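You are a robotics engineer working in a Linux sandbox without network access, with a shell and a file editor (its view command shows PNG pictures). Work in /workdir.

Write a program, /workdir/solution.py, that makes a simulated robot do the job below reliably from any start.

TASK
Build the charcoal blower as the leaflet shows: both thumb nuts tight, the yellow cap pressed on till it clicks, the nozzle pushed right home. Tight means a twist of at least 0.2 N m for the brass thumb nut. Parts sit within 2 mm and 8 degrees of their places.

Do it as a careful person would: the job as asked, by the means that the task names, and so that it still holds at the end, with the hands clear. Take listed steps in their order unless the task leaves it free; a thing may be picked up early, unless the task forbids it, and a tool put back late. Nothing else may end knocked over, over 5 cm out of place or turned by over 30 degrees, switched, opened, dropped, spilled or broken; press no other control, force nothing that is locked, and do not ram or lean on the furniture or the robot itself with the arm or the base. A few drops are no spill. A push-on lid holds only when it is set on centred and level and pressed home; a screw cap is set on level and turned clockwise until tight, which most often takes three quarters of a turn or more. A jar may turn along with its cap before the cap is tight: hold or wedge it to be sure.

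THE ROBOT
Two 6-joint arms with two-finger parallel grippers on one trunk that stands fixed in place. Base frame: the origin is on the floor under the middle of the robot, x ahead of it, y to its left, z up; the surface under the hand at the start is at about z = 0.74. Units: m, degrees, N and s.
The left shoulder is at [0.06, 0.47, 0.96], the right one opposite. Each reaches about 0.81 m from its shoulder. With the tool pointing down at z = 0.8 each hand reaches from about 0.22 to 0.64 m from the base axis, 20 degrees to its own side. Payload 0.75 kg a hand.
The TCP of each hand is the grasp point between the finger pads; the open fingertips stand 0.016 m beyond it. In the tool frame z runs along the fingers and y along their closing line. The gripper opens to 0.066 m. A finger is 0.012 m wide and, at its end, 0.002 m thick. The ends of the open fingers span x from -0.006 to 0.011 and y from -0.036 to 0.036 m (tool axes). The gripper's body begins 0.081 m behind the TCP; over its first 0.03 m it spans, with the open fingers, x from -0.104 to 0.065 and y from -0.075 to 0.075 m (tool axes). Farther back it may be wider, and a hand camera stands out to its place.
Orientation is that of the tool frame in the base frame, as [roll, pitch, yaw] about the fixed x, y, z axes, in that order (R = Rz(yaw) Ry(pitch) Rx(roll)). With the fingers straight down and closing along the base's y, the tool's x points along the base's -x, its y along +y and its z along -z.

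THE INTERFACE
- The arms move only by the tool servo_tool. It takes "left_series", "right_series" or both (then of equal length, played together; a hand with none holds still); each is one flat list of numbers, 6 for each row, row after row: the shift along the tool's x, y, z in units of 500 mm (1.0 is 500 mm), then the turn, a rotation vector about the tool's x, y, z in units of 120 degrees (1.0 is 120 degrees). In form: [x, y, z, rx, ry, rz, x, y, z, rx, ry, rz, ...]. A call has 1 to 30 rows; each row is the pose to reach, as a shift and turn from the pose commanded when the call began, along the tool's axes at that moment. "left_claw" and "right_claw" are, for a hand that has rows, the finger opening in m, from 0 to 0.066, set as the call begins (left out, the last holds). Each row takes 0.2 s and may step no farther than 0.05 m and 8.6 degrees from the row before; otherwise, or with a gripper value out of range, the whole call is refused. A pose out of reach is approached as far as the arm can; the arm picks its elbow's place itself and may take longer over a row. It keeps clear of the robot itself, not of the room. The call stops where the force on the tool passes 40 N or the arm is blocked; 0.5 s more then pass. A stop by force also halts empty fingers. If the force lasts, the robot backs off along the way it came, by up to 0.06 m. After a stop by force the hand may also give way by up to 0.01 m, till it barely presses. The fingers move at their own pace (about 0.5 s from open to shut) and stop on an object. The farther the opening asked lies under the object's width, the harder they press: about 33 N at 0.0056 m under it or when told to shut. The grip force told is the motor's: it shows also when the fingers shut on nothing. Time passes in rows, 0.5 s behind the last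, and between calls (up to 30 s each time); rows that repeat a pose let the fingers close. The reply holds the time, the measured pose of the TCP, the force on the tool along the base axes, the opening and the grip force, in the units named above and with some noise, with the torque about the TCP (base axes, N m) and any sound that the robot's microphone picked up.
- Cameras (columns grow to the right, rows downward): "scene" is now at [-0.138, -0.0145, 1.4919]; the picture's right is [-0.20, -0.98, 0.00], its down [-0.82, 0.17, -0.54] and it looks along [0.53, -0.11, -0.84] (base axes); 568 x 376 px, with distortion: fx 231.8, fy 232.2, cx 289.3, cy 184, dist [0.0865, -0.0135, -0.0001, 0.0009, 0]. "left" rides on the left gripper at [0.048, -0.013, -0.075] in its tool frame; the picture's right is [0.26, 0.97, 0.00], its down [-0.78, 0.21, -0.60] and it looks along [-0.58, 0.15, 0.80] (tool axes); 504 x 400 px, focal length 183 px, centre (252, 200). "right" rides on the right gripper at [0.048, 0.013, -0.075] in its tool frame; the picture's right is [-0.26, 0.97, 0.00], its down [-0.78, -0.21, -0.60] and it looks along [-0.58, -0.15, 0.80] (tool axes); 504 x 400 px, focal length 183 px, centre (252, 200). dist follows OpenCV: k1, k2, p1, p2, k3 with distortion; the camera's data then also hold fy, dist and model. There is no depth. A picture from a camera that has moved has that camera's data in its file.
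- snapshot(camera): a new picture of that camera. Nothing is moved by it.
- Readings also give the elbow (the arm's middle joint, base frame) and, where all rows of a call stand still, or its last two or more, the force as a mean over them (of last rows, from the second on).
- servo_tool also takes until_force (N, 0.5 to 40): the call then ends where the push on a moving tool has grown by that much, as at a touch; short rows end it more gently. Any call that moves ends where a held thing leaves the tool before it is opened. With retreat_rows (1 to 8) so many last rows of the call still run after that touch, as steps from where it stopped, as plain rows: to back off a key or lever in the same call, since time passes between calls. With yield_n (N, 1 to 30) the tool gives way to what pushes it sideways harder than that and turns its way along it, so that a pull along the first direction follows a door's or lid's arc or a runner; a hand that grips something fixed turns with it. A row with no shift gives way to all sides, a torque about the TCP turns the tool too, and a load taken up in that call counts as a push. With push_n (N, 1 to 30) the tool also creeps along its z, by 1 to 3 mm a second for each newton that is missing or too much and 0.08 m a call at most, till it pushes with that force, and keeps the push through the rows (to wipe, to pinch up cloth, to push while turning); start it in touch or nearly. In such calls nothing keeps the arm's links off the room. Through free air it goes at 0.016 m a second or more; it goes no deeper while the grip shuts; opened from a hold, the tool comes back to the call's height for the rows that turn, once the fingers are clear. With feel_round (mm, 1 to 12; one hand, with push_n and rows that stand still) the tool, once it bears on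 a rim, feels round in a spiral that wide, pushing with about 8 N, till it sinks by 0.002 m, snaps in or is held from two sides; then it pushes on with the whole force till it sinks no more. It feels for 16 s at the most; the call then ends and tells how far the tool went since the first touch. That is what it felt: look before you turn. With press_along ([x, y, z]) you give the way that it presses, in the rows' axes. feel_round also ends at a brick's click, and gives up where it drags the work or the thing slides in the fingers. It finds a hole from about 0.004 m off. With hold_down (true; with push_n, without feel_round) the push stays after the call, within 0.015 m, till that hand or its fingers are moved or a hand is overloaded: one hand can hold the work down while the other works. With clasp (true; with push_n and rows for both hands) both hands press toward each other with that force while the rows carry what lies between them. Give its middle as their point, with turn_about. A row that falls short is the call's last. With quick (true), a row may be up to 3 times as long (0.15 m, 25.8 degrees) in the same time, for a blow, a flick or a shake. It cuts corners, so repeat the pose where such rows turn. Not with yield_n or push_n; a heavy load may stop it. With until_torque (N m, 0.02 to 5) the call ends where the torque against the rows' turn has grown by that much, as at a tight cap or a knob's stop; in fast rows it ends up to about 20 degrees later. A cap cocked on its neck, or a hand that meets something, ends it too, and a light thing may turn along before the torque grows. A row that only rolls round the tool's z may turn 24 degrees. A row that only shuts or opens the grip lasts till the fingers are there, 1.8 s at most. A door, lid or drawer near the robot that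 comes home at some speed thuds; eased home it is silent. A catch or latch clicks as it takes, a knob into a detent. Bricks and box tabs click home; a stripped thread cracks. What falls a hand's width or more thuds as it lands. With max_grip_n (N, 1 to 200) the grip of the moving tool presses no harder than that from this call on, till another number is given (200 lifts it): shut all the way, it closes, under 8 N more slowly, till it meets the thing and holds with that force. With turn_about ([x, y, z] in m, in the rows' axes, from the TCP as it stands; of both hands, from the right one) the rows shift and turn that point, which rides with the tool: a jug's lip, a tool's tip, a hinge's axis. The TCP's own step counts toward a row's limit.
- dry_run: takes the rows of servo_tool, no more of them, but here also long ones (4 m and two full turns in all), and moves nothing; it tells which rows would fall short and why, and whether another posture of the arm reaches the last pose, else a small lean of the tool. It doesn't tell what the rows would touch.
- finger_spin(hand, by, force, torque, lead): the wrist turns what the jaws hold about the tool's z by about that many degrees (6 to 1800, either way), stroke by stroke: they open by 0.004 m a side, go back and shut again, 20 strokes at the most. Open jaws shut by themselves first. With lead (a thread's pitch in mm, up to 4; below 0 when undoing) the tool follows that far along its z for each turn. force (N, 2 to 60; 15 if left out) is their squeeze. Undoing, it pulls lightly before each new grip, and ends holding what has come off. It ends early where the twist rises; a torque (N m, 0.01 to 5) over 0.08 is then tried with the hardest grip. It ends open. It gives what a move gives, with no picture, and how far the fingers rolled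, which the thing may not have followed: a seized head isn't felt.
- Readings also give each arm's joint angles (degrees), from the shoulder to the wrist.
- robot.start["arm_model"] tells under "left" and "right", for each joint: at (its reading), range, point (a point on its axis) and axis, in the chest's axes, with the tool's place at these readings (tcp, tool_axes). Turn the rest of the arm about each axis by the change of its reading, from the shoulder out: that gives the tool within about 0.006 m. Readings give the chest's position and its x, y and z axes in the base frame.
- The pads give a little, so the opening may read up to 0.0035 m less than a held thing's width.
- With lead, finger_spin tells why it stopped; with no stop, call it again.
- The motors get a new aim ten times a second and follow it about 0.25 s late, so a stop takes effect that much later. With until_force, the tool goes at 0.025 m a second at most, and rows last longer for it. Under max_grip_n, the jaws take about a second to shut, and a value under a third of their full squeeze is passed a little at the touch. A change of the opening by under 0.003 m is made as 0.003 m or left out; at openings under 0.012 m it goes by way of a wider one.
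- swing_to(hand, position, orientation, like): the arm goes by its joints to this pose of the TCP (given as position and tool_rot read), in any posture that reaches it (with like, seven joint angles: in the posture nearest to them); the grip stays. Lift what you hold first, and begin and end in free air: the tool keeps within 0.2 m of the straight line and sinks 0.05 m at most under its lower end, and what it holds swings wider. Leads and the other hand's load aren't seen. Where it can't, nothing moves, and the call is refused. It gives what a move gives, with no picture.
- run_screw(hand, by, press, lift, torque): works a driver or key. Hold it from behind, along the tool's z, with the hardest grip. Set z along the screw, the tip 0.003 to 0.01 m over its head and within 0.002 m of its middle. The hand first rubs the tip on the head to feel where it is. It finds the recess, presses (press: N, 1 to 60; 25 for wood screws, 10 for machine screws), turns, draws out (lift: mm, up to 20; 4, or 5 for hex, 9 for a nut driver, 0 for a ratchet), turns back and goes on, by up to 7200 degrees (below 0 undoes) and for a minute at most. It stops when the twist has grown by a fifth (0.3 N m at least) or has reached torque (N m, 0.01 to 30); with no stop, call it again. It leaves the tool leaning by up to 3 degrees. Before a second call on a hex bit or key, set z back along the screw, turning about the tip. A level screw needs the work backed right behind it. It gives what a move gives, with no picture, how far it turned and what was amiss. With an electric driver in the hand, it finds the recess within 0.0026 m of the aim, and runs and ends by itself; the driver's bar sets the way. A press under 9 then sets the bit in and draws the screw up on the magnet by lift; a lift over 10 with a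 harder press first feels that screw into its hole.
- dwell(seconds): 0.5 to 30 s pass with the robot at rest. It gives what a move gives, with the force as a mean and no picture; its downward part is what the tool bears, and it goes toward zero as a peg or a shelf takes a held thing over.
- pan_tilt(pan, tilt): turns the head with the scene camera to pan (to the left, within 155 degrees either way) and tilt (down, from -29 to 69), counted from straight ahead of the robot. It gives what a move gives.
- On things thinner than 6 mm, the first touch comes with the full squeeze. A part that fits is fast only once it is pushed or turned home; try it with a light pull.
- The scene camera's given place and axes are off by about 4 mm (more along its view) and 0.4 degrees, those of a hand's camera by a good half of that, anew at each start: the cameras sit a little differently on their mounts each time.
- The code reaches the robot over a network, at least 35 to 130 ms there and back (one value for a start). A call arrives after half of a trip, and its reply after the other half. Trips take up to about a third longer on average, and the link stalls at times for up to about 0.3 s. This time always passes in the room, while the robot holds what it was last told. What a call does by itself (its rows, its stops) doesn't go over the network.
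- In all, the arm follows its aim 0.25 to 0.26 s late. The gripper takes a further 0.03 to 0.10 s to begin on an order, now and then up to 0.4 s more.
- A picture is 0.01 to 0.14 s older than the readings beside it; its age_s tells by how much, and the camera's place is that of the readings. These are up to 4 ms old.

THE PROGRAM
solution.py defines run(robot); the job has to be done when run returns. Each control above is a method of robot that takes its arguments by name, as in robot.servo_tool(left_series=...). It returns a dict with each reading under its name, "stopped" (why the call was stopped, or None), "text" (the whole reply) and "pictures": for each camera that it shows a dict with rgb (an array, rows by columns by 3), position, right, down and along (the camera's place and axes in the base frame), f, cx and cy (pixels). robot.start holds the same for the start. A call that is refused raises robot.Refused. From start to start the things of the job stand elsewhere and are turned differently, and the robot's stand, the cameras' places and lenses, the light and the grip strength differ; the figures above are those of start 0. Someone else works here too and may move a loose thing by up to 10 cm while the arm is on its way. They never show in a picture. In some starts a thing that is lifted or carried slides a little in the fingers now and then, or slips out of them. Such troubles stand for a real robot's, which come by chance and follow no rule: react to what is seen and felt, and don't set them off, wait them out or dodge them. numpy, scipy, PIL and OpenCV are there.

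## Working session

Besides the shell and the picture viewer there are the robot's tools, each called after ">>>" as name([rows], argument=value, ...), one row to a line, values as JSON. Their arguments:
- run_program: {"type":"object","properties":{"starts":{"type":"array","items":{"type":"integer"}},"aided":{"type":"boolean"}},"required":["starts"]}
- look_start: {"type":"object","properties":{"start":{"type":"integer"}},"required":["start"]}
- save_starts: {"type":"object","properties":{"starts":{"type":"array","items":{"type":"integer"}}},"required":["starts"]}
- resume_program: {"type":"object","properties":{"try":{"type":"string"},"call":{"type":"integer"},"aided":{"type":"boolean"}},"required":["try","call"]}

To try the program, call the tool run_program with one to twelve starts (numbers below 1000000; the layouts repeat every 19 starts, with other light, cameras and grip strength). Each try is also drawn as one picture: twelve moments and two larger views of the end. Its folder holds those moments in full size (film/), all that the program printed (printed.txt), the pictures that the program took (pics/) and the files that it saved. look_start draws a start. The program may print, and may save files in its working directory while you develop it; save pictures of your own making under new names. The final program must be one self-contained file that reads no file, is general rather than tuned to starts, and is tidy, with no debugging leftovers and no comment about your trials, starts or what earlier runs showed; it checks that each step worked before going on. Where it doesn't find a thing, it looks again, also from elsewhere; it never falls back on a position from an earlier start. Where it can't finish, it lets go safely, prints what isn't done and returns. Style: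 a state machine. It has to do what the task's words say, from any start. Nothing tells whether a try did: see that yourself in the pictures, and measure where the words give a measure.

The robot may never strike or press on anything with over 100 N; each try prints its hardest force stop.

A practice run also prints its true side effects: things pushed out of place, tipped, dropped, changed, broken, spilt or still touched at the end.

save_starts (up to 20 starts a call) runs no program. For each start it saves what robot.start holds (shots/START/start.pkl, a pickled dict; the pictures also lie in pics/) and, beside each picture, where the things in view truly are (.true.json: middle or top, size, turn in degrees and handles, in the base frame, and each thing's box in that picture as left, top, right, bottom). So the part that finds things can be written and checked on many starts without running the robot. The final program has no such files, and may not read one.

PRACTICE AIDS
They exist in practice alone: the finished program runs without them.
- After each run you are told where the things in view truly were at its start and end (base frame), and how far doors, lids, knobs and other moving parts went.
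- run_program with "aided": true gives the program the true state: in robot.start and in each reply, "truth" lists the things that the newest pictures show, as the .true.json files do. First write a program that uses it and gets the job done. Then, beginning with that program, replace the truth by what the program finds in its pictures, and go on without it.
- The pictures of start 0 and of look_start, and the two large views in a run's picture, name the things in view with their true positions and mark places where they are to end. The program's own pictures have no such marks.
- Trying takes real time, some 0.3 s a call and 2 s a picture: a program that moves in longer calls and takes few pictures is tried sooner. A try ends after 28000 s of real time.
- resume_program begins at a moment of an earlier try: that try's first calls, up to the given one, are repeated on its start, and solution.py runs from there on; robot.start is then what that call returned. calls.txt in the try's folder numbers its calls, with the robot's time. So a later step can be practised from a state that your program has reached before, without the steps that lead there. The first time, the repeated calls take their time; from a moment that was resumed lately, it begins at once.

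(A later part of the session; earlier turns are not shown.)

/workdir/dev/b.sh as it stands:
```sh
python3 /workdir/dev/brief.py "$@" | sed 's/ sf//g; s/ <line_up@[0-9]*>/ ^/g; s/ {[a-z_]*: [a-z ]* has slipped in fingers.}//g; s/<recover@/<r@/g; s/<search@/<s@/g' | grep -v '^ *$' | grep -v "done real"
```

```bash
cd /workdir; bash dev/b.sh 058; cd dev; python3 ends.py 058; python3 strokes.py 058 | head -3
```

```text
058_start210 <s@2> nut~ crea~ cran~ case~ bush fan ^ plat nut tq nut {fetch: hand doesn't get to nut.} <r@390> nut nut tq crea red red cran cap {fetch: cap lies elsewhere.} <r@727> cap SNAP nozz nozz BUILT 
058_start211 <s@2> red~ nut~ case~ bush fan plat plat nut ^ tq nut tq crea red cran cap SNAP nozz ^ BUILT 
058_start212 <s@2> <s@40> nut~ nut~ cap~ fan~ LEFT <r@127> fan~ case~ bush ^ fan {fetch: fan lies elsewhere.} <r@221> fan plat plat ^ ^ nut LEFT <r@374> nut tq nut tq crea red red cran cap SNAP nozz LEFT <r@906> nozz nozz ^ BUILT 
058_start213 <s@2> nut~ bush~ cap~ case~ bush fan plat nut ^ ^ tq nut tq crea red cran cran cap SNAP nozz BUILT 
058_start214 <s@2> crea~ cran~ cap~ nut~ case~ bush bush -cap <s@206> fan plat ^ ^ nut tq tq nut nut tq crea red red cran cap SNAP nozz BUILT 
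058_start215 <s@2> cran~ nut~ cap~ case~ bush bush ^ fan plat plat ^ ^ nut tq nut nut ^ tq crea red cran ^ cap SNAP nozz nozz BUILT 
058_start216 <s@2> crea~ bush~ case~ bush fan plat plat nut tq nut nut ^ tq crea red cran ^ cap SNAP nozz ^ BUILT 
058_start222 <s@2> cap~ crea~ case~ bush ^ fan ^ plat nut tq nut nut tq crea red cran cap SNAP nozz BUILT 
058_start225 <s@2> cap~ nut~ red~ bush~ case~ bush fan plat plat nut tq nut nut LEFT <r@402> nut tq crea red ^ cran cap SNAP nozz BUILT 
058_start228 <s@2> <s@38> nut~ cap~ case~ bush fan plat plat nut -crank tq cran~ nut nut tq crea red ^ cran cap SNAP nozz nozz BUILT 
058_start242 <s@2> <s@32> red~ cap~ {clear_way: cap lies elsewhere.} <r@89> nut~ nut~ cap~ case~ bush fan plat ^ ^ nut ^ tq nut nut tq crea ^ red cran cran cap SNAP nozz BUILT 
058_start247 <s@2> <s@32> cap~ case~ nut~ bush ^ fan plat plat nut ^ nut nut {fetch: nut lies elsewhere.} <r@440> nut tq crea ^ red cran cap SNAP nozz nozz BUILT 
210 [ 0.2 -0.6] yaw -1.0 tilt 3 res 0.9 z 0.758
211 [-0.1 -1. ] yaw 0.6 tilt 3 res 0.7 z 0.758
212 [ 0.9 -0.5] yaw 1.0 tilt 3 res 0.5 z 0.758
213 [ 0.8 -0.4] yaw 0.2 tilt 3 res 0.8 z 0.758
214 [ 1.4 -0.8] yaw 0.8 tilt 3 res 0.9 z 0.758
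215 [ 0.7 -0.8] yaw 0.8 tilt 3 res 0.6 z 0.758
216 [ 0. -1.] yaw -0.4 tilt 3 res 0.6 z 0.758
222 [ 0.4 -0.6] yaw 0.8 tilt 3 res 0.6 z 0.758
225 [ 0.8 -1. ] yaw 0.3 tilt 3 res 1.0 z 0.758
228 [ 0.3 -1.2] yaw -0.5 tilt 3 res 1.0 z 0.758
242 [ 0.1 -0.9] yaw 0.4 tilt 3 res 0.6 z 0.758
247 [-0.2 -0.3] yaw -0.3 tilt 3 res 0.5 z 0.758
193 dz pct [-1.2 -1.  -0.9 -0.7 -0.6 -0.5 -0.2 -0.1  0. ]
first 24 [-1.2 -1.2 -1.1 -0.7 -0.6 -0.5 -0.4 -0.3 -0.3]
dxy [1.4 2.2 3.2 4.  4.3]
```

```bash
cd /workdir && ls && wc -l src/* && cat dev/mk.py
```

```text
dev
pics
runs
shots
solution.py
src
start0
viz
  104 src/00_head.py
  139 src/10_shape.py
  134 src/20_parts.py
   85 src/25_belief.py
  178 src/30_fit.py
  266 src/40_arm.py
  341 src/50_sight.py
  218 src/60_plan.py
  131 src/70_hands.py
  455 src/80_job.py
 2051 total
"""mk.py [final] | [RUN CALL] [-x experiment.py]"""
import sys,glob,pickle,zlib,base64
open("/workdir/solution.py","w").write("def run(robot): print(\"build failed\")\n")
a=sys.argv[1:]; src=''.join(open(f).read()+('\n' if i else '\n') for i,f in enumerate(sorted(glob.glob('/workdir/src/*.py')))).rstrip()+'\n'
if a!=['final']:
    x=''
    if '-x' in a: i=a.index('-x'); x=open(a[i+1]).read(); a=a[:i]
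    r=None
    if a:
        C=pickle.load(open(f'/workdir/runs/{a[0]}/log.pkl','rb'))['checks']; n,st,d=[c for c in C if c[0]==int(a[1])][-1]; print(n,st); r=base64.b64encode(zlib.compress(pickle.dumps((n,d))))
    src+=open('/workdir/dev/tail.py').read()+f'\nRESUME={r!r}\n'+x
compile(src,'s','exec'); open('/workdir/solution.py','w').write(src)
```

```bash
cd /workdir && cat src/00_head.py src/10_shape.py src/20_parts.py
```

```text
import contextlib
import functools
import itertools
import math
from typing import NamedTuple

import cv2
import numpy as np
from scipy.spatial import ConvexHull
from scipy.spatial.transform import Rotation

MM = 1e-3
UP = np.array([0.0, 0.0, 1.0])


class Setback(Exception):
    """Something didn't go as meant; the job frees its hand, takes stock and tries again."""


# ---------------------------------------------------------------- poses (4 x 4)

def pose(position=(0, 0, 0), rotation=None):
    result = np.eye(4)
    result[:3, 3] = position
    if rotation is not None:
        result[:3, :3] = rotation
    return result


def turn(axis, degrees):
    """Rotation matrix about 'x', 'y' or 'z'."""
    c, s = math.cos(math.radians(degrees)), math.sin(math.radians(degrees))
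    i, j = {"x": (1, 2), "y": (2, 0), "z": (0, 1)}[axis]
    result = np.eye(3)
    result[i, i], result[i, j], result[j, i], result[j, j] = c, -s, s, c
    return result


def level(x, y, z, yaw=0.0):
    return pose((x, y, z), turn("z", yaw))


def inverse(t):
    return pose(-t[:3, :3].T @ t[:3, 3], t[:3, :3].T)


def apply(t, points):
    return np.asarray(points, float) @ t[:3, :3].T + t[:3, 3]


def shifted(t, offset):
    return pose(t[:3, 3] + offset, t[:3, :3])


def rotvec(rotation):
    return Rotation.from_matrix(rotation).as_rotvec()


def rotation_of(vector):
    return Rotation.from_rotvec(vector).as_matrix()


def twist_between(a, b):
    """Shift and rotation vector that lead from a to b, in a's axes."""
    step = inverse(a) @ b
    return np.concatenate([step[:3, 3], rotvec(step[:3, :3])])


def moved_by(t, twist):
    return t @ pose(twist[:3], rotation_of(twist[3:]))


def yaw_of(t):
    return math.degrees(math.atan2(-t[0, 1], t[1, 1]))


def tilt_of(t):
    return math.degrees(math.acos(min(1.0, t[2, 2])))


def heading(vector):
    return math.degrees(math.atan2(vector[1], vector[0]))


def wrap(degrees, period=360.0):
    return (degrees + period / 2) % period - period / 2


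def polar(radius, degrees):
    return radius * math.cos(math.radians(degrees)), radius * math.sin(math.radians(degrees))


def norm(vector):
    return float(np.linalg.norm(vector))


def first(entry):
    return entry[0]


def spread(shift_mm, turn_degrees):
    """Standard deviations of a pose; each argument is one number or three."""
    return np.concatenate([np.ones(3) * shift_mm * MM, np.radians(np.ones(3) * turn_degrees)])


# ---------------------------------------------------------------- shapes

class Shape:
    """A part's edges and the solids that can hide edges. Built in mm, kept in m."""

    STEP = 1.5

    def __init__(self):
        self.points = np.zeros((0, 3))
        self.strokes = np.zeros((0, 3))
        self.posts = []
        self.tubes = []
        self.hulls = []
        self.corners = np.zeros((0, 3))

    def _add(self, points, strokes):
        self.points = np.vstack([self.points, points * MM])
        self.strokes = np.vstack([self.strokes, strokes * MM])
        return self

    def line(self, a, b):
        a, b = np.array(a, float), np.array(b, float)
        count = max(1, round(norm(b - a) / self.STEP))
        share = (np.arange(count)[:, None] + 0.5) / count
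        return self._add(a + share * (b - a), np.tile((b - a) / count, (count, 1)))

    def path(self, corners, closed=False):
        for a, b in zip(corners, corners[1:] + corners[:1] if closed else corners[1:]):
            self.line(a, b)
        return self

    def ring(self, x, y, z, radius):
        count = max(16, round(2 * math.pi * radius / self.STEP))
        angle = np.arange(count) * 2 * math.pi / count
        cos, sin, zero = np.cos(angle), np.sin(angle), np.zeros(count)
        return self._add(np.c_[x + radius * cos, y + radius * sin, z + zero],
                         np.c_[-sin, cos, zero] * 2 * math.pi * radius / count)

    def tube(self, x, y, radius, foot, top, bore=0.0, edges="top foot side bore"):
        """An upright cylinder; edges names those of its edges that show."""
        self.tubes.append(np.array([x, y, radius, foot, top, bore]) * MM)
        rim = [np.add((x, y), polar(radius, a)) for a in range(0, 360, 30)]
        self.corners = np.vstack([self.corners, np.array([(*p, z) for p in rim for z in (foot, top)]) * MM])
        if "top" in edges:
            self.ring(x, y, top, radius)
        if "foot" in edges:
            self.ring(x, y, foot, radius)
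        if "side" in edges:
            self.posts.append(np.array([x, y, radius, foot, top]) * MM)
        if "bore" in edges and bore:
            self.ring(x, y, top, bore)
        return self

    def hull(self, corners):
        """A convex solid without edges of its own."""
        corners = np.array(corners, float) * MM
        self.hulls.append(np.unique(ConvexHull(corners).equations.round(7), axis=0))
        self.corners = np.vstack([self.corners, corners])
        return self

    def loft(self, first, second):
        """A convex solid between two polygons, with all its edges."""
        self.path(first, closed=True).path(second, closed=True)
        for a, b in zip(first, second):
            self.line(a, b)
        return self.hull(first + second)

    def box(self, xs, ys, zs):
        plan = [(xs[0], ys[0]), (xs[1], ys[0]), (xs[1], ys[1]), (xs[0], ys[1])]
        return self.loft([(*p, zs[0]) for p in plan], [(*p, zs[1]) for p in plan])

    def gear(self, teeth, root, tip, foot, top, root_width, tip_width, bore=0.0, phase=0.0, foot_shows=False):
        """A spur gear with a tooth at the angle phase."""
        outline = []
        for k in range(teeth):
            axes = turn("z", phase + 360 * k / teeth)
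            for radius, side in ((root, -root_width), (tip, -tip_width), (tip, tip_width), (root, root_width)):
                outline.append(tuple(axes @ (radius, side / 2, top)))
        self.path(outline, closed=True)
        if foot_shows:
            self.path([(x, y, foot) for x, y, _ in outline], closed=True)
        return self.tube(0, 0, (root + tip) / 2, foot, top, bore, edges="bore")

    def edges(self, eye):
        """All edge points and their strokes, with the outlines that cylinders show to the eye."""
        points, strokes = [self.points], [self.strokes]
        for x, y, radius, foot, top in self.posts:
            distance = math.hypot(eye[0] - x, eye[1] - y)
            count = max(1, round((top - foot) / MM / self.STEP))
            heights = foot + (np.arange(count) + 0.5) * (top - foot) / count
            swing = math.acos(min(1.0, radius / max(distance, 1e-9)))
            for side in (-swing, swing):
                angle = math.atan2(eye[1] - y, eye[0] - x) + side
                foot_point = x + radius * math.cos(angle), y + radius * math.sin(angle)
                points.append(np.c_[np.tile(foot_point, (count, 1)), heights])
                strokes.append(np.tile((0, 0, (top - foot) / count * (swing > 0)), (count, 1)))
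        return np.vstack(points), np.vstack(strokes)

    def surface(self):
        """Points on the shape, some millimetres apart: its edges, and walls let down from its cylinders."""
        walls = [(*(np.add((x, y), polar(radius, a))), z) for x, y, radius, foot, top, _ in self.tubes
                 for a in np.linspace(0, 360, 6 + round(radius / MM), endpoint=False)
                 for z in np.linspace(foot, top, 2 + round((top - foot) / MM / 8))]
        return np.vstack([self.points[::2], np.reshape(walls, (-1, 3))])

    def distance(self, points):
        """At least how far the points keep from the shape's convex solids."""
        return min((points @ planes[:, :3].T + planes[:, 3]).max(1).min(initial=1.0) for planes in self.hulls)

    def hides(self, points, eye, swell=-0.15 * MM):
        """Which of the points a solid, grown by swell, hides from the eye."""
        ray = eye - points
        hidden = np.zeros(len(points), bool)
        flat = np.maximum((ray[:, :2] ** 2).sum(1), 1e-12)
        rise = np.where(np.abs(ray[:, 2]) < 1e-9, 1e-9, ray[:, 2])
        for x, y, radius, foot, top, bore in self.tubes:
            offset = points[:, :2] - (x, y)
            middle = -(offset * ray[:, :2]).sum(1) / flat
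            miss = (offset ** 2).sum(1) / flat - middle ** 2
            half = np.sqrt(np.maximum((radius + swell) ** 2 / flat - miss, 0))
            low, high = (foot - swell - points[:, 2]) / rise, (top + swell - points[:, 2]) / rise
            enter = np.maximum(np.maximum(np.minimum(low, high), middle - half), 0)
            leave = np.minimum(np.minimum(np.maximum(low, high), middle + half), 1)
            hit = enter < leave
            if bore:
                half = np.sqrt(np.maximum((bore - swell) ** 2 / flat - miss, 0))
                hit &= (enter < middle - half) | (leave > middle + half)
            hidden |= hit
        for planes in self.hulls:
            height = points @ planes[:, :3].T + planes[:, 3] - swell
            rate = ray @ planes[:, :3].T
            rate = np.where(np.abs(rate) < 1e-12, 1e-12, rate)
            crossing = -height / rate
            enter = np.where(rate < 0, crossing, 0).max(1).clip(0)
            leave = np.where(rate > 0, crossing, 1).min(1).clip(None, 1)
            hidden |= enter < leave
        return hidden


# ---------------------------------------------------------------- the kit
# Each part's frame has its origin in the middle of its underside, z up. The case's x points
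# from its pin to its foot, and its outlet lies along -y.

STUDS = (polar(72, 145.1), polar(72, -59.15))
SHORT_AXLE, TALL_AXLE = polar(34.15, 89.9), polar(35.5, 23.35)


def add_pin(shape, x, y, radius, foot, top):
    shape.tube(x, y, radius, foot, top - 1, edges="side").ring(x, y, top, radius - 0.9)


def case_shape():
    shape = Shape().tube(0, 0, 60, 0, 39.6, bore=55).tube(0, 0, 55, 0, 4.8, edges="top")
    add_pin(shape, 0, 0, 3.5, 4.8, 59.5)
    for x, y in STUDS:
        shape.tube(x, y, 12.95, 0, 39.8).tube(x, y, 2.9, 39.8, 55.9, edges="top side")
    shape.box((78.6, 85.9), (-51.5, 51.5), (0, 38.5))
    neck = [(55.5, -22), (78.6, -22), (78.6, 22), (55.5, 22)]
    outlet = [(-57, -20), (-57, -84.8), (-23.3, -84.8), (-23.3, -52)]
    shape.path([(*p, 32.2) for p in neck]).hull([(*p, z) for p in neck for z in (0, 32.2)])
    shape.path([(*p, 0) for p in outlet]).path([(*p, 39) for p in outlet])
    for p in outlet[1:3]:
        shape.line((*p, 0), (*p, 39))
    shape.hull([(*p, z) for p in outlet for z in (0, 39)])
    return shape.box((-55.1, -25), (-110.1, -84.8), (4.5, 34.5))


def plate_shape():
    shape = Shape().tube(0, 0, 60, 0, 3, bore=17, edges="top bore")
    for x, y in STUDS:
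        shape.tube(x, y, 12.8, 0, 3.4, bore=3.3, edges="top bore")
    for (x, y), collar, top in ((SHORT_AXLE, 6, 27.7), (TALL_AXLE, 18.1, 49.6)):
        shape.tube(x, y, 7, 3, collar, edges="top side")
        add_pin(shape, x, y, 3.95, collar, top)
    return shape


def fan_shape():
    shape = Shape().tube(0, 0, 50, 0, 3).tube(0, 0, 8.1, 3, 30, edges="side")
    for k in range(10):
        plan = [turn("z", 36 * k)[:2, :2] @ p for p in ((10.5, -0.93), (49.7, -0.93), (49.7, 0.93), (10.5, 0.93))]
        shape.loft([(*p, 3) for p in plan], [(*p, 22.3) for p in plan])
    return shape.gear(10, 7.6, 11.8, 30, 42.4, 3.4, 1.55, bore=3.6)


def cream_shape():
    shape = Shape().gear(24, 21.7, 25.85, 0, 8.8, 3.47, 1.49, phase=7.5, foot_shows=True)
    return shape.gear(10, 7.6, 11.75, 8.8, 20.8, 3.4, 1.5, bore=4.03, phase=22.3)


def red_shape():
    shape = Shape().gear(28, 25.8, 30, 0, 8.7, 3.47, 1.37, phase=0.4, foot_shows=True)
    return shape.box((-8.1, 8.1), (-8.1, 8.1), (8.7, 20.8)).ring(0, 0, 20.8, 4.04)


def crank_shape():
    shape = Shape().tube(0, 0, 15.9, 0, 8.9, bore=8.3, edges="top foot side")
    shape.path([(-8.3, -8.3, 8.9), (8.3, -8.3, 8.9), (8.3, 8.3, 8.9), (-8.3, 8.3, 8.9)], closed=True)
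    shape.box((12, 55.2), (-7.9, 7.9), (0, 4.75)).tube(55.2, 0, 7.9, 0, 4.75, edges="foot")
    return shape.tube(55.2, 0, 9, 8, 38, edges="side").tube(55.2, 0, 6.5, 38, 42.5, edges="top")


def nozzle_shape():
    socket, waist, mouth = ([(x, -w, low), (x, w, low), (x, w, high), (x, -w, high)] for x, w, low, high in
                            ((0, 17.5, 0, 35.2), (51.8, 17.5, 0, 35.2), (88, 22.2, 11.7, 25.5)))
    return Shape().loft(socket, waist).loft(waist, mouth)


def nut_shape():
    return Shape().tube(0, 0, 12.7, 5.7, 15, bore=3.3).tube(0, 0, 6.5, 0, 5.7, edges="foot").ring(0, 0, 0, 3.4)


def cap_shape():
    return Shape().tube(0, 0, 11.1, 0, 12.8).tube(0, 0, 7, 12.8, 15, edges="").ring(0, 0, 0, 4.9)


def bush_shape():
    return Shape().tube(0, 0, 8, 0, 9.3, bore=3.73)


def add_finger(shape, side, gap):
    """One finger in tool axes; side is +1 or -1."""
    def mirrored(*points):
        return [(x, side * (y + gap / 2), z) for x, y, z in points]

    heel, toe, back = (-0.33, -0.18, 14.6), (8.96, -0.18, 14.6), (-24.74, 6.67, -52)
    brow, crest = (8.96, 3.4, 14.6), (16.08, 18.07, -20)
    shape.path(mirrored(back, heel, toe)).path(mirrored(brow, crest))
    shape.path(mirrored((8.23, 4.2, -28), (11.53, 5.95, -45)))
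    shape.hull(mirrored(heel, toe, back, brow, crest, (20, 27, -41), (17, 5.5, -41), (-26, 7.5, -60), (-26, 30, -60)))
    knuckle = [(17, -41), (25, -49), (27.5, -55), (25, -62), (25, -90), (-20, -90), (-20, -60)]
    return shape.hull(mirrored(*[(x, y, z) for x, z in knuckle for y in (6, 32)]))


def fingers_shape(gap):
    return add_finger(add_finger(Shape(), 1, gap / MM), -1, gap / MM)


@functools.lru_cache(maxsize=None)
def hand_shape(gap):
    return fingers_shape(gap).hull([(x, y, z) for x in (-104, 65) for y in (-75, 75) for z in (-81, -180)])


# Colours as log(red / green) and log(blue / green), counted from those of the table's wood.
TINTS = {"wood": (0, 0), "grey": (-0.13, 0.23), "blue": (-0.5, 0.65), "red": (0.62, 0.2),
         "yellow": (0.08, -0.58), "bronze": (0.27, -0.2)}


class Kind(NamedTuple):
    """A kind of part: its colours (the main one first), the turn after which it looks the same, the share of its
    outline that has to lie on a picture's edges, and the tilts at which it can come to lie after a fall.
    A shiny part shows its colour on top only; its sides mirror the table."""
    name: str
    make_shape: object
    tints: tuple
    period: int
    bar: float = 0.65
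    tipped: tuple = ()
    shiny: bool = False


NUT = Kind("nut", nut_shape, ("yellow", "bronze"), 0, tipped=(42, 90, 180))
KIT = (Kind("case", case_shape, ("blue",), 360, 0.6),
       Kind("plate", plate_shape, ("grey",), 360),
       Kind("fan", fan_shape, ("grey", "yellow"), 36, 0.53),
       Kind("nozzle", nozzle_shape, ("grey",), 360, shiny=True),
       Kind("crank", crank_shape, ("grey", "bronze", "red"), 360),
       Kind("red gear", red_shape, ("red",), 90, 0.5, (180,)),
       Kind("cream gear", cream_shape, ("grey",), 180, 0.6, (180,)),
       NUT, NUT,
       Kind("cap", cap_shape, ("yellow",), 0, tipped=(90, 180)),
       Kind("bush", bush_shape, ("bronze", "red"), 0, tipped=(90,)))
```

```bash
cd /workdir && cat src/25_belief.py src/30_fit.py
```

```text
# ---------------------------------------------------------------- what is known of where things are

def carry_twist(t):
    """Matrix that expresses a twist of the frame t as one of the frame that t is given in."""
    rotation, result = t[:3, :3], np.zeros((6, 6))
    result[:3, :3] = result[3:, 3:] = rotation
    result[:3, 3:] = np.cross(t[:3, 3], rotation.T).T
    return result


class Node:
    """Something with an uncertain pose, given in its parent's frame (or the room's)."""

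    def __init__(self, local=np.eye(4), parent=None):
        self.local, self.parent = local, parent

    @property
    def world(self):
        return self.local if self.parent is None else self.parent.world @ self.local

    def chain(self):
        return [self] + (self.parent.chain() if self.parent else [])

    def rates(self):
        return np.eye(6)

    def nudge(self, step):
        self.local = moved_by(self.local, step)


class Belief:
    """A Kalman filter over the poses of all nodes."""

    def __init__(self):
        self.slots = {}
        self.cov = np.zeros((0, 0))

    def reset(self, node, sigma):
        """Forget how well the node's pose is known, and start again from these deviations."""
        if node not in self.slots:
            self.slots[node] = slice(len(self.cov), len(self.cov) + len(sigma))
            self.cov = np.pad(self.cov, (0, len(sigma)))
        self.loosen(node, sigma, keep=0.0)
        return node

    def loosen(self, node, sigma, keep=1.0, axes=None):
        """Add doubt to the node's pose, along its own axes or those of a frame given in them."""
        slot, root = self.slots[node], np.diag(sigma) if axes is None else carry_twist(axes) * sigma
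        self.cov[slot] *= keep
        self.cov[:, slot] *= keep
        self.cov[slot, slot] += root @ root.T

    def jog(self, node, sigma, keep=1.0):
        """Add doubt to the node's pose along the room's axes."""
        self.loosen(node, sigma, keep, pose(rotation=node.world[:3, :3].T))

    def rates(self, node, base):
        """How the node's pose in the frame of base (or the room) twists with the state."""
        rows, into = np.zeros((6, len(self.cov))), inverse(node.world)
        for sign, links in ((1, node.chain()), (-1, base.chain() if base else [])):
            for link in links:
                if link in self.slots:
                    rows[:, self.slots[link]] += sign * carry_twist(into @ link.world) @ link.rates()
        return rows

    def doubt(self, node, base):
        rows = self.rates(node, base)
        return rows @ self.cov @ rows.T

    def attach(self, node, parent):
        """Let the node move with another parent from now on."""
        change = np.eye(len(self.cov))
        change[self.slots[node]] = self.rates(node, parent)
        self.cov = change @ self.cov @ change.T
        node.local = node.world if parent is None else inverse(parent.world) @ node.world
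        node.parent = parent

    def update(self, node, base, step, before, after):
        """Take in a fit that twisted the node's pose by step and shrank its covariance."""
        gain = self.cov @ self.rates(node, base).T @ np.linalg.inv(before)
        self.cov = self.cov - gain @ (before - after) @ gain.T
        self.cov = (self.cov + self.cov.T) / 2
        for link, slot in self.slots.items():
            link.nudge(gain[slot] @ step)

# ---------------------------------------------------------------- fitting shapes to pictures

class View:
    """A picture of a hand's camera. Poses and points here are in the camera's frame."""

    def __init__(self, picture):
        self.rgb = np.asarray(picture["rgb"])
        self.focal = float(picture["f"])
        self.centre = np.array([picture["cx"], picture["cy"]]) - 0.5
        self.size = np.array(self.rgb.shape[1::-1])
        self.tones = cv2.GaussianBlur(255 * (self.rgb.astype(np.float32) / 255) ** 0.8, (0, 0), 0.6)
        logs = np.log(cv2.GaussianBlur(self.rgb.astype(np.float32), (0, 0), 0.8) + 6)
        self.colours = np.dstack([logs[..., 0] - logs[..., 1], logs[..., 2] - logs[..., 1], logs[..., 1]])
        self.maps = {}

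    def project(self, points):
        return self.centre + self.focal * points[..., :2] / np.maximum(points[..., 2:], 1e-3)

    def rays(self, pixels):
        flat = (np.asarray(pixels, float) - self.centre) / self.focal
        return np.concatenate([flat, np.ones(flat.shape[:-1] + (1,))], -1)

    def sample(self, pixels):
        pixels = pixels.astype(np.float32)
        return cv2.remap(self.tones, pixels[..., 0], pixels[..., 1], cv2.INTER_CUBIC, borderMode=cv2.BORDER_REPLICATE)

    def edge_maps(self, blur):
        """For eight directions, how strong an edge across that direction each pixel has near it."""
        if not self.maps:
            dx, dy = (cv2.Sobel(self.tones, cv2.CV_32F, *order, scale=1 / 8) for order in ((1, 0), (0, 1)))
            across = [np.linalg.norm(cv2.addWeighted(dx, cos, dy, sin, 0), axis=2)
                      for cos, sin in (polar(1, 22.5 * k) for k in range(8))]
            clear = [np.maximum(across[k] - 1.5 * across[k - 4], 0) ** 2 for k in range(8)]
            self.maps[0] = [c / (c + 8.0 ** 2) for c in clear]
        if blur not in self.maps:
            self.maps[blur] = np.array([cv2.GaussianBlur(m, (0, 0), blur) for m in self.maps[0]])
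        return self.maps[blur]


def unhidden(points, screens):
    """Which points lie behind none of the screens: (shape, pose, margin)."""
    free = np.ones(len(points), bool)
    for shape, place, margin in screens:
        into = inverse(place)
        free[free] = ~shape.hides(apply(into, points[free]), into[:3, 3], margin)
    return free


class Outline:
    """The edge points that a shape at some pose shows in a view."""

    def __init__(self, view, shape, place, screens):
        self.view = view
        points, strokes = shape.edges(inverse(place)[:3, 3])
        ends = [view.project(apply(place, points + s * strokes)) for s in (-0.5, 0.5)]
        along, pixels = ends[1] - ends[0], (ends[0] + ends[1]) / 2
        length = np.linalg.norm(along, axis=1)
        keep = (pixels > 3).all(1) & (pixels < view.size - 4).all(1) & (length > 0.2)
        keep[keep] = unhidden(apply(place, points[keep]), [(shape, place, -0.15 * MM)] + screens)
        self.points, self.pixels, self.length = points[keep], pixels[keep], np.minimum(length[keep], 4.0)
        self.along = along[keep] / length[keep, None]
        self.normal = self.along[:, ::-1] * (1, -1)
        self.bins = np.round(np.degrees(np.arctan2(self.normal[:, 1], self.normal[:, 0])) / 22.5).astype(int) % 8
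        self.place, self.extent = place, float(self.length.sum())

    def search(self, reach):
        """Find the picture's edge across each point, within reach pixels."""
        if not len(self.pixels):
            self.found, self.weight, self.offset, self.contrast = self.pixels, self.length, self.length, self.length
            return self
        steps = np.arange(-math.ceil(reach + 1.5), math.ceil(reach + 1.5) + 0.1, 0.5)
        line = self.pixels[:, None] + steps[:, None] * self.normal[:, None]
        sides = [self.view.sample(line + s * self.along[:, None]) for s in (-1.0, 0.0, 1.0)]
        profile = sum(sides) / 3
        across = np.linalg.norm(profile[:, 2:] - profile[:, :-2], axis=2)
        lengthwise = np.linalg.norm(sides[2] - sides[0], axis=2)[:, 2:-2] / 2
        before, here, after = across[:, :-2], across[:, 1:-1], across[:, 2:]
        strength = np.maximum(here - 0.7 * lengthwise, 0)
        merit = np.sqrt(strength) * np.exp(-0.5 * (steps[2:-2] / (0.7 * reach)) ** 2)
        merit *= (here >= before) & (here > after) & (np.abs(steps[2:-2]) <= reach)
        pick = np.arange(len(merit)), merit.argmax(1)
        bend = np.minimum(before[pick] - 2 * here[pick] + after[pick], -1e-6)
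        self.offset = steps[2:-2][pick[1]] + np.clip(0.25 * (before[pick] - after[pick]) / bend, -0.5, 0.5)
        self.contrast = strength[pick] * (merit[pick] > 0)
        self.found = self.pixels + self.offset[:, None] * self.normal
        self.weight = self.length / 3 * self.contrast ** 2 / (self.contrast ** 2 + 12.0 ** 2)
        return self

    def misses(self, place):
        """How far the points lie from their edges at this pose, and how that changes with its twist."""
        seen = apply(place, self.points)
        slope = np.c_[self.normal, -(self.normal * seen[:, :2]).sum(1) / seen[:, 2]]
        slope = (slope * self.view.focal / seen[:, 2:]) @ place[:3, :3]
        return ((self.view.project(seen) - self.found) * self.normal).sum(1), np.c_[slope, np.cross(self.points, slope)]

    def support(self):
        """The share of the outline that lies on an edge of the picture."""
        agree = np.exp(-0.5 * (self.offset / 0.7) ** 2) * np.clip(self.contrast / 10, 0, 1)
        return float(agree @ self.length / (self.extent + 10))

    def best_shift(self, blur, reach):
        """The shift in the picture that lays the outline best on edges, with its score."""
        width, maps = 2 * reach + 1, self.view.edge_maps(blur)
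        some = slice(None, None, 1 + len(self.pixels) // 300)
        bins, length = self.bins[some], self.length[some]
        spots = np.round(self.pixels[some]).astype(int)[:, :, None] + np.arange(-reach, reach + 1)
        columns, rows = spots[:, 0].clip(0, self.view.size[0] - 1), spots[:, 1].clip(0, self.view.size[1] - 1)
        total = np.zeros((width, width))
        for k, strength in enumerate(maps):
            these = bins == k
            total += np.tensordot(length[these], strength[rows[these, :, None], columns[these, None, :]], 1)
        row, column = np.unravel_index(total.argmax(), total.shape)
        return total.max() / (length.sum() + 10), np.array([column, row], float) - reach

    def likely_poses(self, doubt):
        """Up to three distinct poses within the doubt that lay the outline well on edges, drawn ever more finely."""
        some = slice(None, None, 1 + len(self.pixels) // 200)
        points, bins, length = self.points[some], self.bins[some], self.length[some]
        root, dice = np.linalg.cholesky(doubt), np.random.default_rng(0)

        def pixels_at(draws):
            twists = draws @ root.T
            moved = points @ rotation_of(twists[:, 3:]).transpose(0, 2, 1) + twists[:, None, :3]
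            return self.view.project(apply(self.place, moved))

        scatter = math.sqrt(((pixels_at(np.eye(6)) - self.pixels[some]) ** 2).mean((1, 2)).sum())
        if scatter < 1:
            return []
        draws, width = 1.3 * dice.standard_normal((int(np.clip(150 * scatter, 300, 2000)), 6)), 1.0
        for stage in range(4):
            pixels = pixels_at(draws)
            spots = np.round(pixels).astype(int).clip(0, self.view.size - 1)
            maps = self.view.edge_maps(int(np.clip(round(scatter * width / 3), 1, 4)))
            scores = maps[bins, spots[..., 1], spots[..., 0]] @ length * np.exp(-0.006 * (draws ** 2).sum(1))
            order, width = np.argsort(-scores), width * 0.4
            if stage < 3:
                kept = draws[order[:30 >> stage]]
                draws = np.vstack([kept, np.repeat(kept, 15 << stage, 0)])
                draws[len(kept):] += width * dice.standard_normal((len(draws) - len(kept), 6))
        chosen = []
        for k in order[:150]:
            if len(chosen) < 3 and all(np.abs(pixels[k] - pixels[other]).mean() > 1.5 for other in chosen):
                chosen.append(k)
        return [moved_by(self.place, root @ draws[k]) for k in chosen]


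class Match:
    """A shape's pose, fitted to a view's edges from a first guess, and drawn toward what was expected."""

    def __init__(self, view, shape, screens, guess, expected, doubt, reaches):
        self.place, self.prior, stiffness = guess, doubt, np.linalg.inv(doubt)
        for reach in reaches:
            outline = Outline(view, shape, self.place, screens).search(reach)
            for width in (0.8, 0.5, 0.3):
                misses, rows = outline.misses(self.place)
                weight = outline.weight / (1 + (misses / (width * reach)) ** 2) ** 2 / (0.5 * reach) ** 2
                self.doubt = np.linalg.inv(stiffness + rows.T @ (rows * weight[:, None]))
                pull = stiffness @ twist_between(self.place, expected) - rows.T @ (misses * weight)
                self.place = moved_by(self.place, self.doubt @ pull)
        self.outline = Outline(view, shape, self.place, screens).search(1.5)
        self.support = self.outline.support()
        self.evidence = (self.support - 0.5) * self.outline.extent
        self.step = twist_between(expected, self.place)
        self.surprise = math.sqrt(self.step @ stiffness @ self.step)


def silhouette(view, shape, place, screens):
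    """A mask of the pixels where the shape shows."""
    corners = view.project(apply(place, shape.corners))
    low, high = (np.clip(p, 0, view.size - 1).astype(int) for p in (corners.min(0), corners.max(0) + 1))
    pixels = np.mgrid[low[0]:high[0], low[1]:high[1]].reshape(2, -1).T
    rays, depth = view.rays(pixels), apply(place, shape.corners)[:, 2]
    keep = ~unhidden(rays * depth.max(), [(shape, place, 0.0)])
    keep[keep] = unhidden(rays[keep] * depth.min(), screens)
    mask = np.zeros(view.rgb.shape[:2], np.uint8)
    mask[pixels[keep, 1], pixels[keep, 0]] = 1
    return mask
```

```bash
cd /workdir && cat src/40_arm.py
```

```text
# ---------------------------------------------------------------- the arms

SHOULDERS = {"left": np.array([0.06, 0.47, 0.96]), "right": np.array([0.06, -0.47, 0.96])}
UPPER_ARM, FOREARM, HAND = np.array([0.06, 0.0, 0.3]), 0.3, 0.2
SAFE_STRETCH = 0.6035
WRIST_TO_TOOL = turn("y", 90)
JOINT_RANGE = np.array([(-170, 170), (-100, 70), (23, 170), (-150, 150), (8, 123), (-170, 170)])
JOINT_STIFFNESS = np.array([43, 265, 227, 10, 37, 10.4])
OPEN = 0.066
PAD, FINGERTIPS = np.array([4.0, 0.0, 12.0]) * MM, np.array([4.3, 0.0, 14.6]) * MM


def pose_at(side, q):
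    """The tool's pose for waist, shoulder, elbow, forearm roll, wrist pitch and wrist roll."""
    upper = turn("z", q[0]) @ turn("y", q[1])
    fore = upper @ turn("y", q[2] - 90)
    rotation = fore @ turn("x", q[3]) @ turn("y", q[4]) @ turn("x", q[5]) @ WRIST_TO_TOOL
    return pose(SHOULDERS[side] + upper @ UPPER_ARM + FOREARM * fore[:, 0] + HAND * rotation[:, 2], rotation)


def joints_at(side, tool, longest=norm(UPPER_ARM) + FOREARM):
    """The joint angles for a pose; one that is too far gives the arm stretched to its longest."""
    wrist = tool[:3, 3] - HAND * tool[:3, 2] - SHOULDERS[side]
    upper, span = norm(UPPER_ARM), min(norm(wrist), longest)
    crook = math.degrees(math.atan2(UPPER_ARM[0], UPPER_ARM[2]))
    bend, lift = (math.degrees(math.acos(np.clip(c, -1, 1))) for c in (
        (span ** 2 - upper ** 2 - FOREARM ** 2) / (2 * upper * FOREARM),
        (span ** 2 + upper ** 2 - FOREARM ** 2) / (2 * upper * span)))
    waist, elbow = heading(wrist), bend + crook
    shoulder = math.degrees(math.atan2(norm(wrist[:2]), wrist[2])) - lift - crook
    own = (turn("z", waist) @ turn("y", shoulder + elbow - 90)).T @ tool[:3, :3]
    roll, pitch = heading((-own[2, 2], own[1, 2])), math.degrees(math.acos(np.clip(own[0, 2], -1, 1)))
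    closing = (turn("x", roll) @ turn("y", pitch)).T @ own[:, 1]
    return np.array([waist, shoulder, elbow, roll, pitch, heading(closing[1:])])


def joint_rates(side, q):
    """The tool's twist for one degree of each joint, as columns."""
    here = pose_at(side, q)
    return np.array([twist_between(here, pose_at(side, q + 0.01 * step)) for step in np.eye(6)]).T * 100


def pointing_down(bearing, lean=0.0, spin=0.0):
    """Tool axes with the fingers down, leaning out along the bearing, and spun about themselves."""
    return turn("z", bearing) @ turn("y", 180 - lean) @ turn("z", spin)


class Linkage(Node):
    """The tool's pose by the motors' readings, with the joints' zeros and the shoulder's place unknown."""

    SIGMA = np.array([1.2, 0.7, 0.7, 3.5, 2.5, 3.5, 5 * MM, 5 * MM, 3 * MM])

    def __init__(self, side):
        super().__init__()
        self.side, self.errors, self.q = side, np.zeros(9), np.zeros(6)

    def nudge(self, step):
        self.errors = self.errors + step
        self.local = self.pose_at(self.q)

    def rates(self):
        return np.c_[joint_rates(self.side, self.q + self.errors[:6]), np.r_[self.local[:3, :3].T, np.zeros((3, 3))]]

    def pose_at(self, q):
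        return shifted(pose_at(self.side, q + self.errors[:6]), self.errors[6:])

    def joints_at(self, tool):
        return joints_at(self.side, shifted(tool, -self.errors[6:]), SAFE_STRETCH) - self.errors[:6]


def within_reach(q, margin=0.0):
    return bool(((q > JOINT_RANGE[:, 0] + margin) & (q < JOINT_RANGE[:, 1] - margin)).all())


def sweep(side, first, last, share):
    """The pose part of the way from first to last, on an arc round the shoulder."""
    ends = []
    for tool in (first, last):
        offset = tool[:3, 3] - SHOULDERS[side]
        axes = pointing_down(heading(offset)).T @ tool[:3, :3]
        axis = np.cross(UP, axes[:, 2])
        lean = axis / max(norm(axis), 1e-12) * math.asin(min(1.0, norm(axis)))
        ends.append(np.r_[heading(offset), norm(offset[:2]), offset[2], yaw_of(rotation_of(-lean) @ axes), lean])
    bearing, radius, height, spin, *lean = ends[0] + share * (ends[1] - ends[0])
    return pose(SHOULDERS[side] + (*polar(radius, bearing), height),
                pointing_down(bearing) @ rotation_of(lean) @ turn("z", spin))


class Arm:
    """One arm. It learns how far each joint trails its command, and where the tool truly is."""

    UNMODELLED = spread(1.2, 0.3)
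    ROW_UNITS = np.repeat([0.5, math.radians(120)], 3)
    USUAL_SAG = np.array([0.0, 1.1, 0.35, 0.0, 0.15, 0.0])

    def __init__(self, rig, side, belief):
        self.rig, self.side, self.belief = rig, side, belief
        self.shoulder, self.held = SHOULDERS[side], None
        self.sag, self.slack = self.USUAL_SAG, np.array([0.27, 0.6, 0.3, 0.08, 0.05, 0.15])
        self.linkage = belief.reset(Linkage(side), Linkage.SIGMA)
        self.tool = belief.reset(Node(parent=self.linkage), self.UNMODELLED)
        self.take(rig.robot.start)
        self.command = pose_at(side, self.q)
        picture = rig.robot.start["pictures"][side]
        axes = Rotation.from_matrix(np.array([picture[k] for k in ("right", "down", "along")]).T).as_matrix()
        mount = inverse(self.command) @ pose(picture["position"], axes)
        self.camera = belief.reset(Node(mount, self.tool), spread(2.2, 0.2))

    @property
    def q(self):
        return self.linkage.q

    @property
    def pose(self):
        return self.tool.world

    def take(self, reply):
        """Note a reply's readings. What was seen of the tool's true pose fades as the arm moves."""
        self.gap, self.force = reply[self.side + "_finger_gap"], np.array(reply[self.side + "_ft_force"])
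        self.twist = reply[self.side + "_moment"][2]
        axes = Rotation.from_euler("xyz", reply[self.side + "_tool_rot"], degrees=True).as_matrix()
        q = joints_at(self.side, pose(reply[self.side + "_position"], axes))
        keep = math.exp(-norm(q - self.q) / 80)
        self.linkage.q, self.linkage.local = q, self.linkage.pose_at(q)
        self.tool.local = moved_by(np.eye(4), keep * twist_between(np.eye(4), self.tool.local))
        self.belief.loosen(self.tool, self.UNMODELLED * math.sqrt(1 - keep ** 2), keep)

    def joints_for(self, target):
        return self.linkage.joints_at(target @ inverse(self.tool.local))

    def aim(self, q, way=0.0):
        """The command that brings the joints to q when they come this way (signs)."""
        return pose_at(self.side, q - self.sag + self.slack * way)

    def learn(self, way):
        surprise = np.clip(joints_at(self.side, self.command) - self.q - (self.slack * way - self.sag), -1, 1)
        self.sag = np.clip(self.sag - 0.55 * surprise * np.abs(way), self.USUAL_SAG - 1.3, self.USUAL_SAG + 1.3)
        self.slack = np.clip(self.slack + 0.15 * surprise * way, 0.02, 1.0)

    def swing(self, command):
        angles = Rotation.from_matrix(command[:3, :3]).as_euler("xyz", degrees=True)
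        self.rig.call("swing_to", hand=self.side, position=command[:3, 3].tolist(), orientation=angles.tolist())
        self.command = command

    def anchor(self):
        """Rows count from the last command. Give it outright, for the place where the arm is."""
        self.command = self.aim(self.q)
        with contextlib.suppress(Setback):
            self.swing(self.command)

    def play(self, commands, claw=None, **options):
        """Play these commands, one for each row; tells whether they ended at a torque that was asked for."""
        self.rig.moved = self
        if claw is not None:
            options[self.side + "_claw"] = float(np.clip(claw, 0, OPEN))
        for first in range(0, len(commands), 30):
            batch = commands[first:first + 30]
            rows = np.array([twist_between(self.command, command) for command in batch]) / self.ROW_UNITS
            reply = self.rig.call("servo_tool", **{self.side + "_series": rows.ravel().tolist()}, **options)
            self.command = pose_at(self.side, self.q) if reply["stopped"] else batch[-1]
            if self.held and self.gap < self.held.least:
                raise Setback(f"the {self.held.part.name} has slipped in the fingers")
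            if reply["stopped"] and "until_torque" in options:
                return True
            if reply["stopped"]:
                raise Setback(f"the {self.side} arm was {reply['stopped']}")
            if "out of reach" in reply["text"]:
                self.anchor()
                if norm(twist_between(self.command, commands[-1])[:3]) > 0.02:
                    raise Setback(f"the {self.side} arm can't get there")
        return False

    def go(self, *targets, pace=0.04, **options):
        """Move through the targets, by at most pace in a row."""
        here, q, way, commands = self.pose, self.q, np.zeros(6), [self.command]
        for target in targets:
            step = twist_between(here, target)
            count = math.ceil(max(norm(step[:3]) / pace, norm(step[3:]) / (3 * pace), 1))
            for k in range(1, count + 1):
                following = self.joints_for(sweep(self.side, here, target, k / count))
                way, q = np.clip(way + (following - q) / 0.25, -1, 1), following
                commands += short_steps(commands[-1], self.aim(q, way))
            here = target
        self.play(commands[1:] + commands[-1:], **options)
        self.learn(way)

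    def settle(self, target, point=np.zeros(3), within=0.5 * MM, tries=10):
        """Bring a point of the tool to its place at the target, last by the joints that stick least."""
        readiness = np.array([0.3, 0.25, 0.12, 1.0, 1.0, 1.0])
        into = carry_twist(pose(-point)) / spread(np.array([0.2, 0.2, 0.5]), np.array([0.6, 0.6, 0.3]))[:, None]
        for _ in range(tries):
            miss = into @ twist_between(self.pose, target)
            if norm(miss[:3]) * 0.2 * MM < within and norm(miss[3:]) < 2:
                return True
            rates = into @ joint_rates(self.side, self.q)
            ease = readiness * max(1.0, 0.2 * norm(miss[:3]), 0.6 * norm(miss[3:])) ** 2
            step = np.linalg.solve(rates.T @ rates + np.diag(ease ** -2 / 4), rates.T @ miss)
            way = np.clip(step / 0.06, -1, 1)
            command = self.aim(self.q + step * min(1.0, 3 / norm(step)), way)
            self.play(short_steps(self.command, command) + [command])
            self.learn(way)
        return False

    def lean_on(self, target, most=0.03):
        """Add to the command what the loaded joints still lack of the target."""
        step = self.joints_for(target) - self.q
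        step *= min(1.0, most / norm((joint_rates(self.side, self.q) @ step)[:3]))
        command = pose_at(self.side, joints_at(self.side, self.command) + step)
        self.play(short_steps(self.command, command, 0.008) + [command])

    def push(self, target, point, force):
        """Aim for the target, and as far beyond it as the soft joints need to give this force at a point."""
        speeds = (carry_twist(pose(-point)) @ joint_rates(self.side, self.q))[:3]
        twists = (self.pose[:3, :3].T @ force) @ speeds * math.degrees(1)
        give = np.degrees(twists / JOINT_STIFFNESS)
        command = self.aim(self.joints_for(target) + give, np.clip(give / self.slack, -1, 1))
        self.play(short_steps(self.command, command, 0.012) + [command] * 2)

    @contextlib.contextmanager
    def in_touch(self):
        """Keep what a load does to the joints apart from their own sag, and end with the arm relaxed."""
        free = self.sag, self.slack
        try:
            yield
        finally:
            self.sag, self.slack = free
            self.play(short_steps(self.command, self.aim(self.q), 0.015))

    def roll(self, degrees, pace=22.0, **options):
        """Turn the wrist alone, clockwise as seen from behind the hand."""
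        count = math.ceil(max(abs(degrees) / pace, 1))
        return self.play([self.command @ level(0, 0, 0, degrees * k / count) for k in range(1, count + 1)], **options)

    def grip(self, opening):
        self.play([self.command] * 3, claw=opening)


def short_steps(first, last, pace=0.048):
    """Poses up to last, in steps that a row may take."""
    step = twist_between(first, last)
    count = math.ceil(max(norm(step[:3]) / pace, norm(step[3:]) / 0.145, 1))
    return [moved_by(first, step * k / count) for k in range(1, count + 1)]


class Rig:
    """The robot's controls, with both arms kept up to date."""

    def __init__(self, robot, belief):
        self.robot, self.heard = robot, ""
        self.arms = [Arm(self, side, belief) for side in SHOULDERS]
        self.moved = self.arms[0]

    def call(self, control, **arguments):
        try:
            reply = getattr(self.robot, control)(**arguments)
        except self.robot.Refused as refusal:
            raise Setback(f"{control} was refused: {refusal}") from None
        self.heard += str(reply.get("heard", ""))
        for arm in self.arms:
            if arm.side + "_position" in reply:
                arm.take(reply)
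        return reply

    def other(self, arm):
        return self.arms[1 - self.arms.index(arm)]
```

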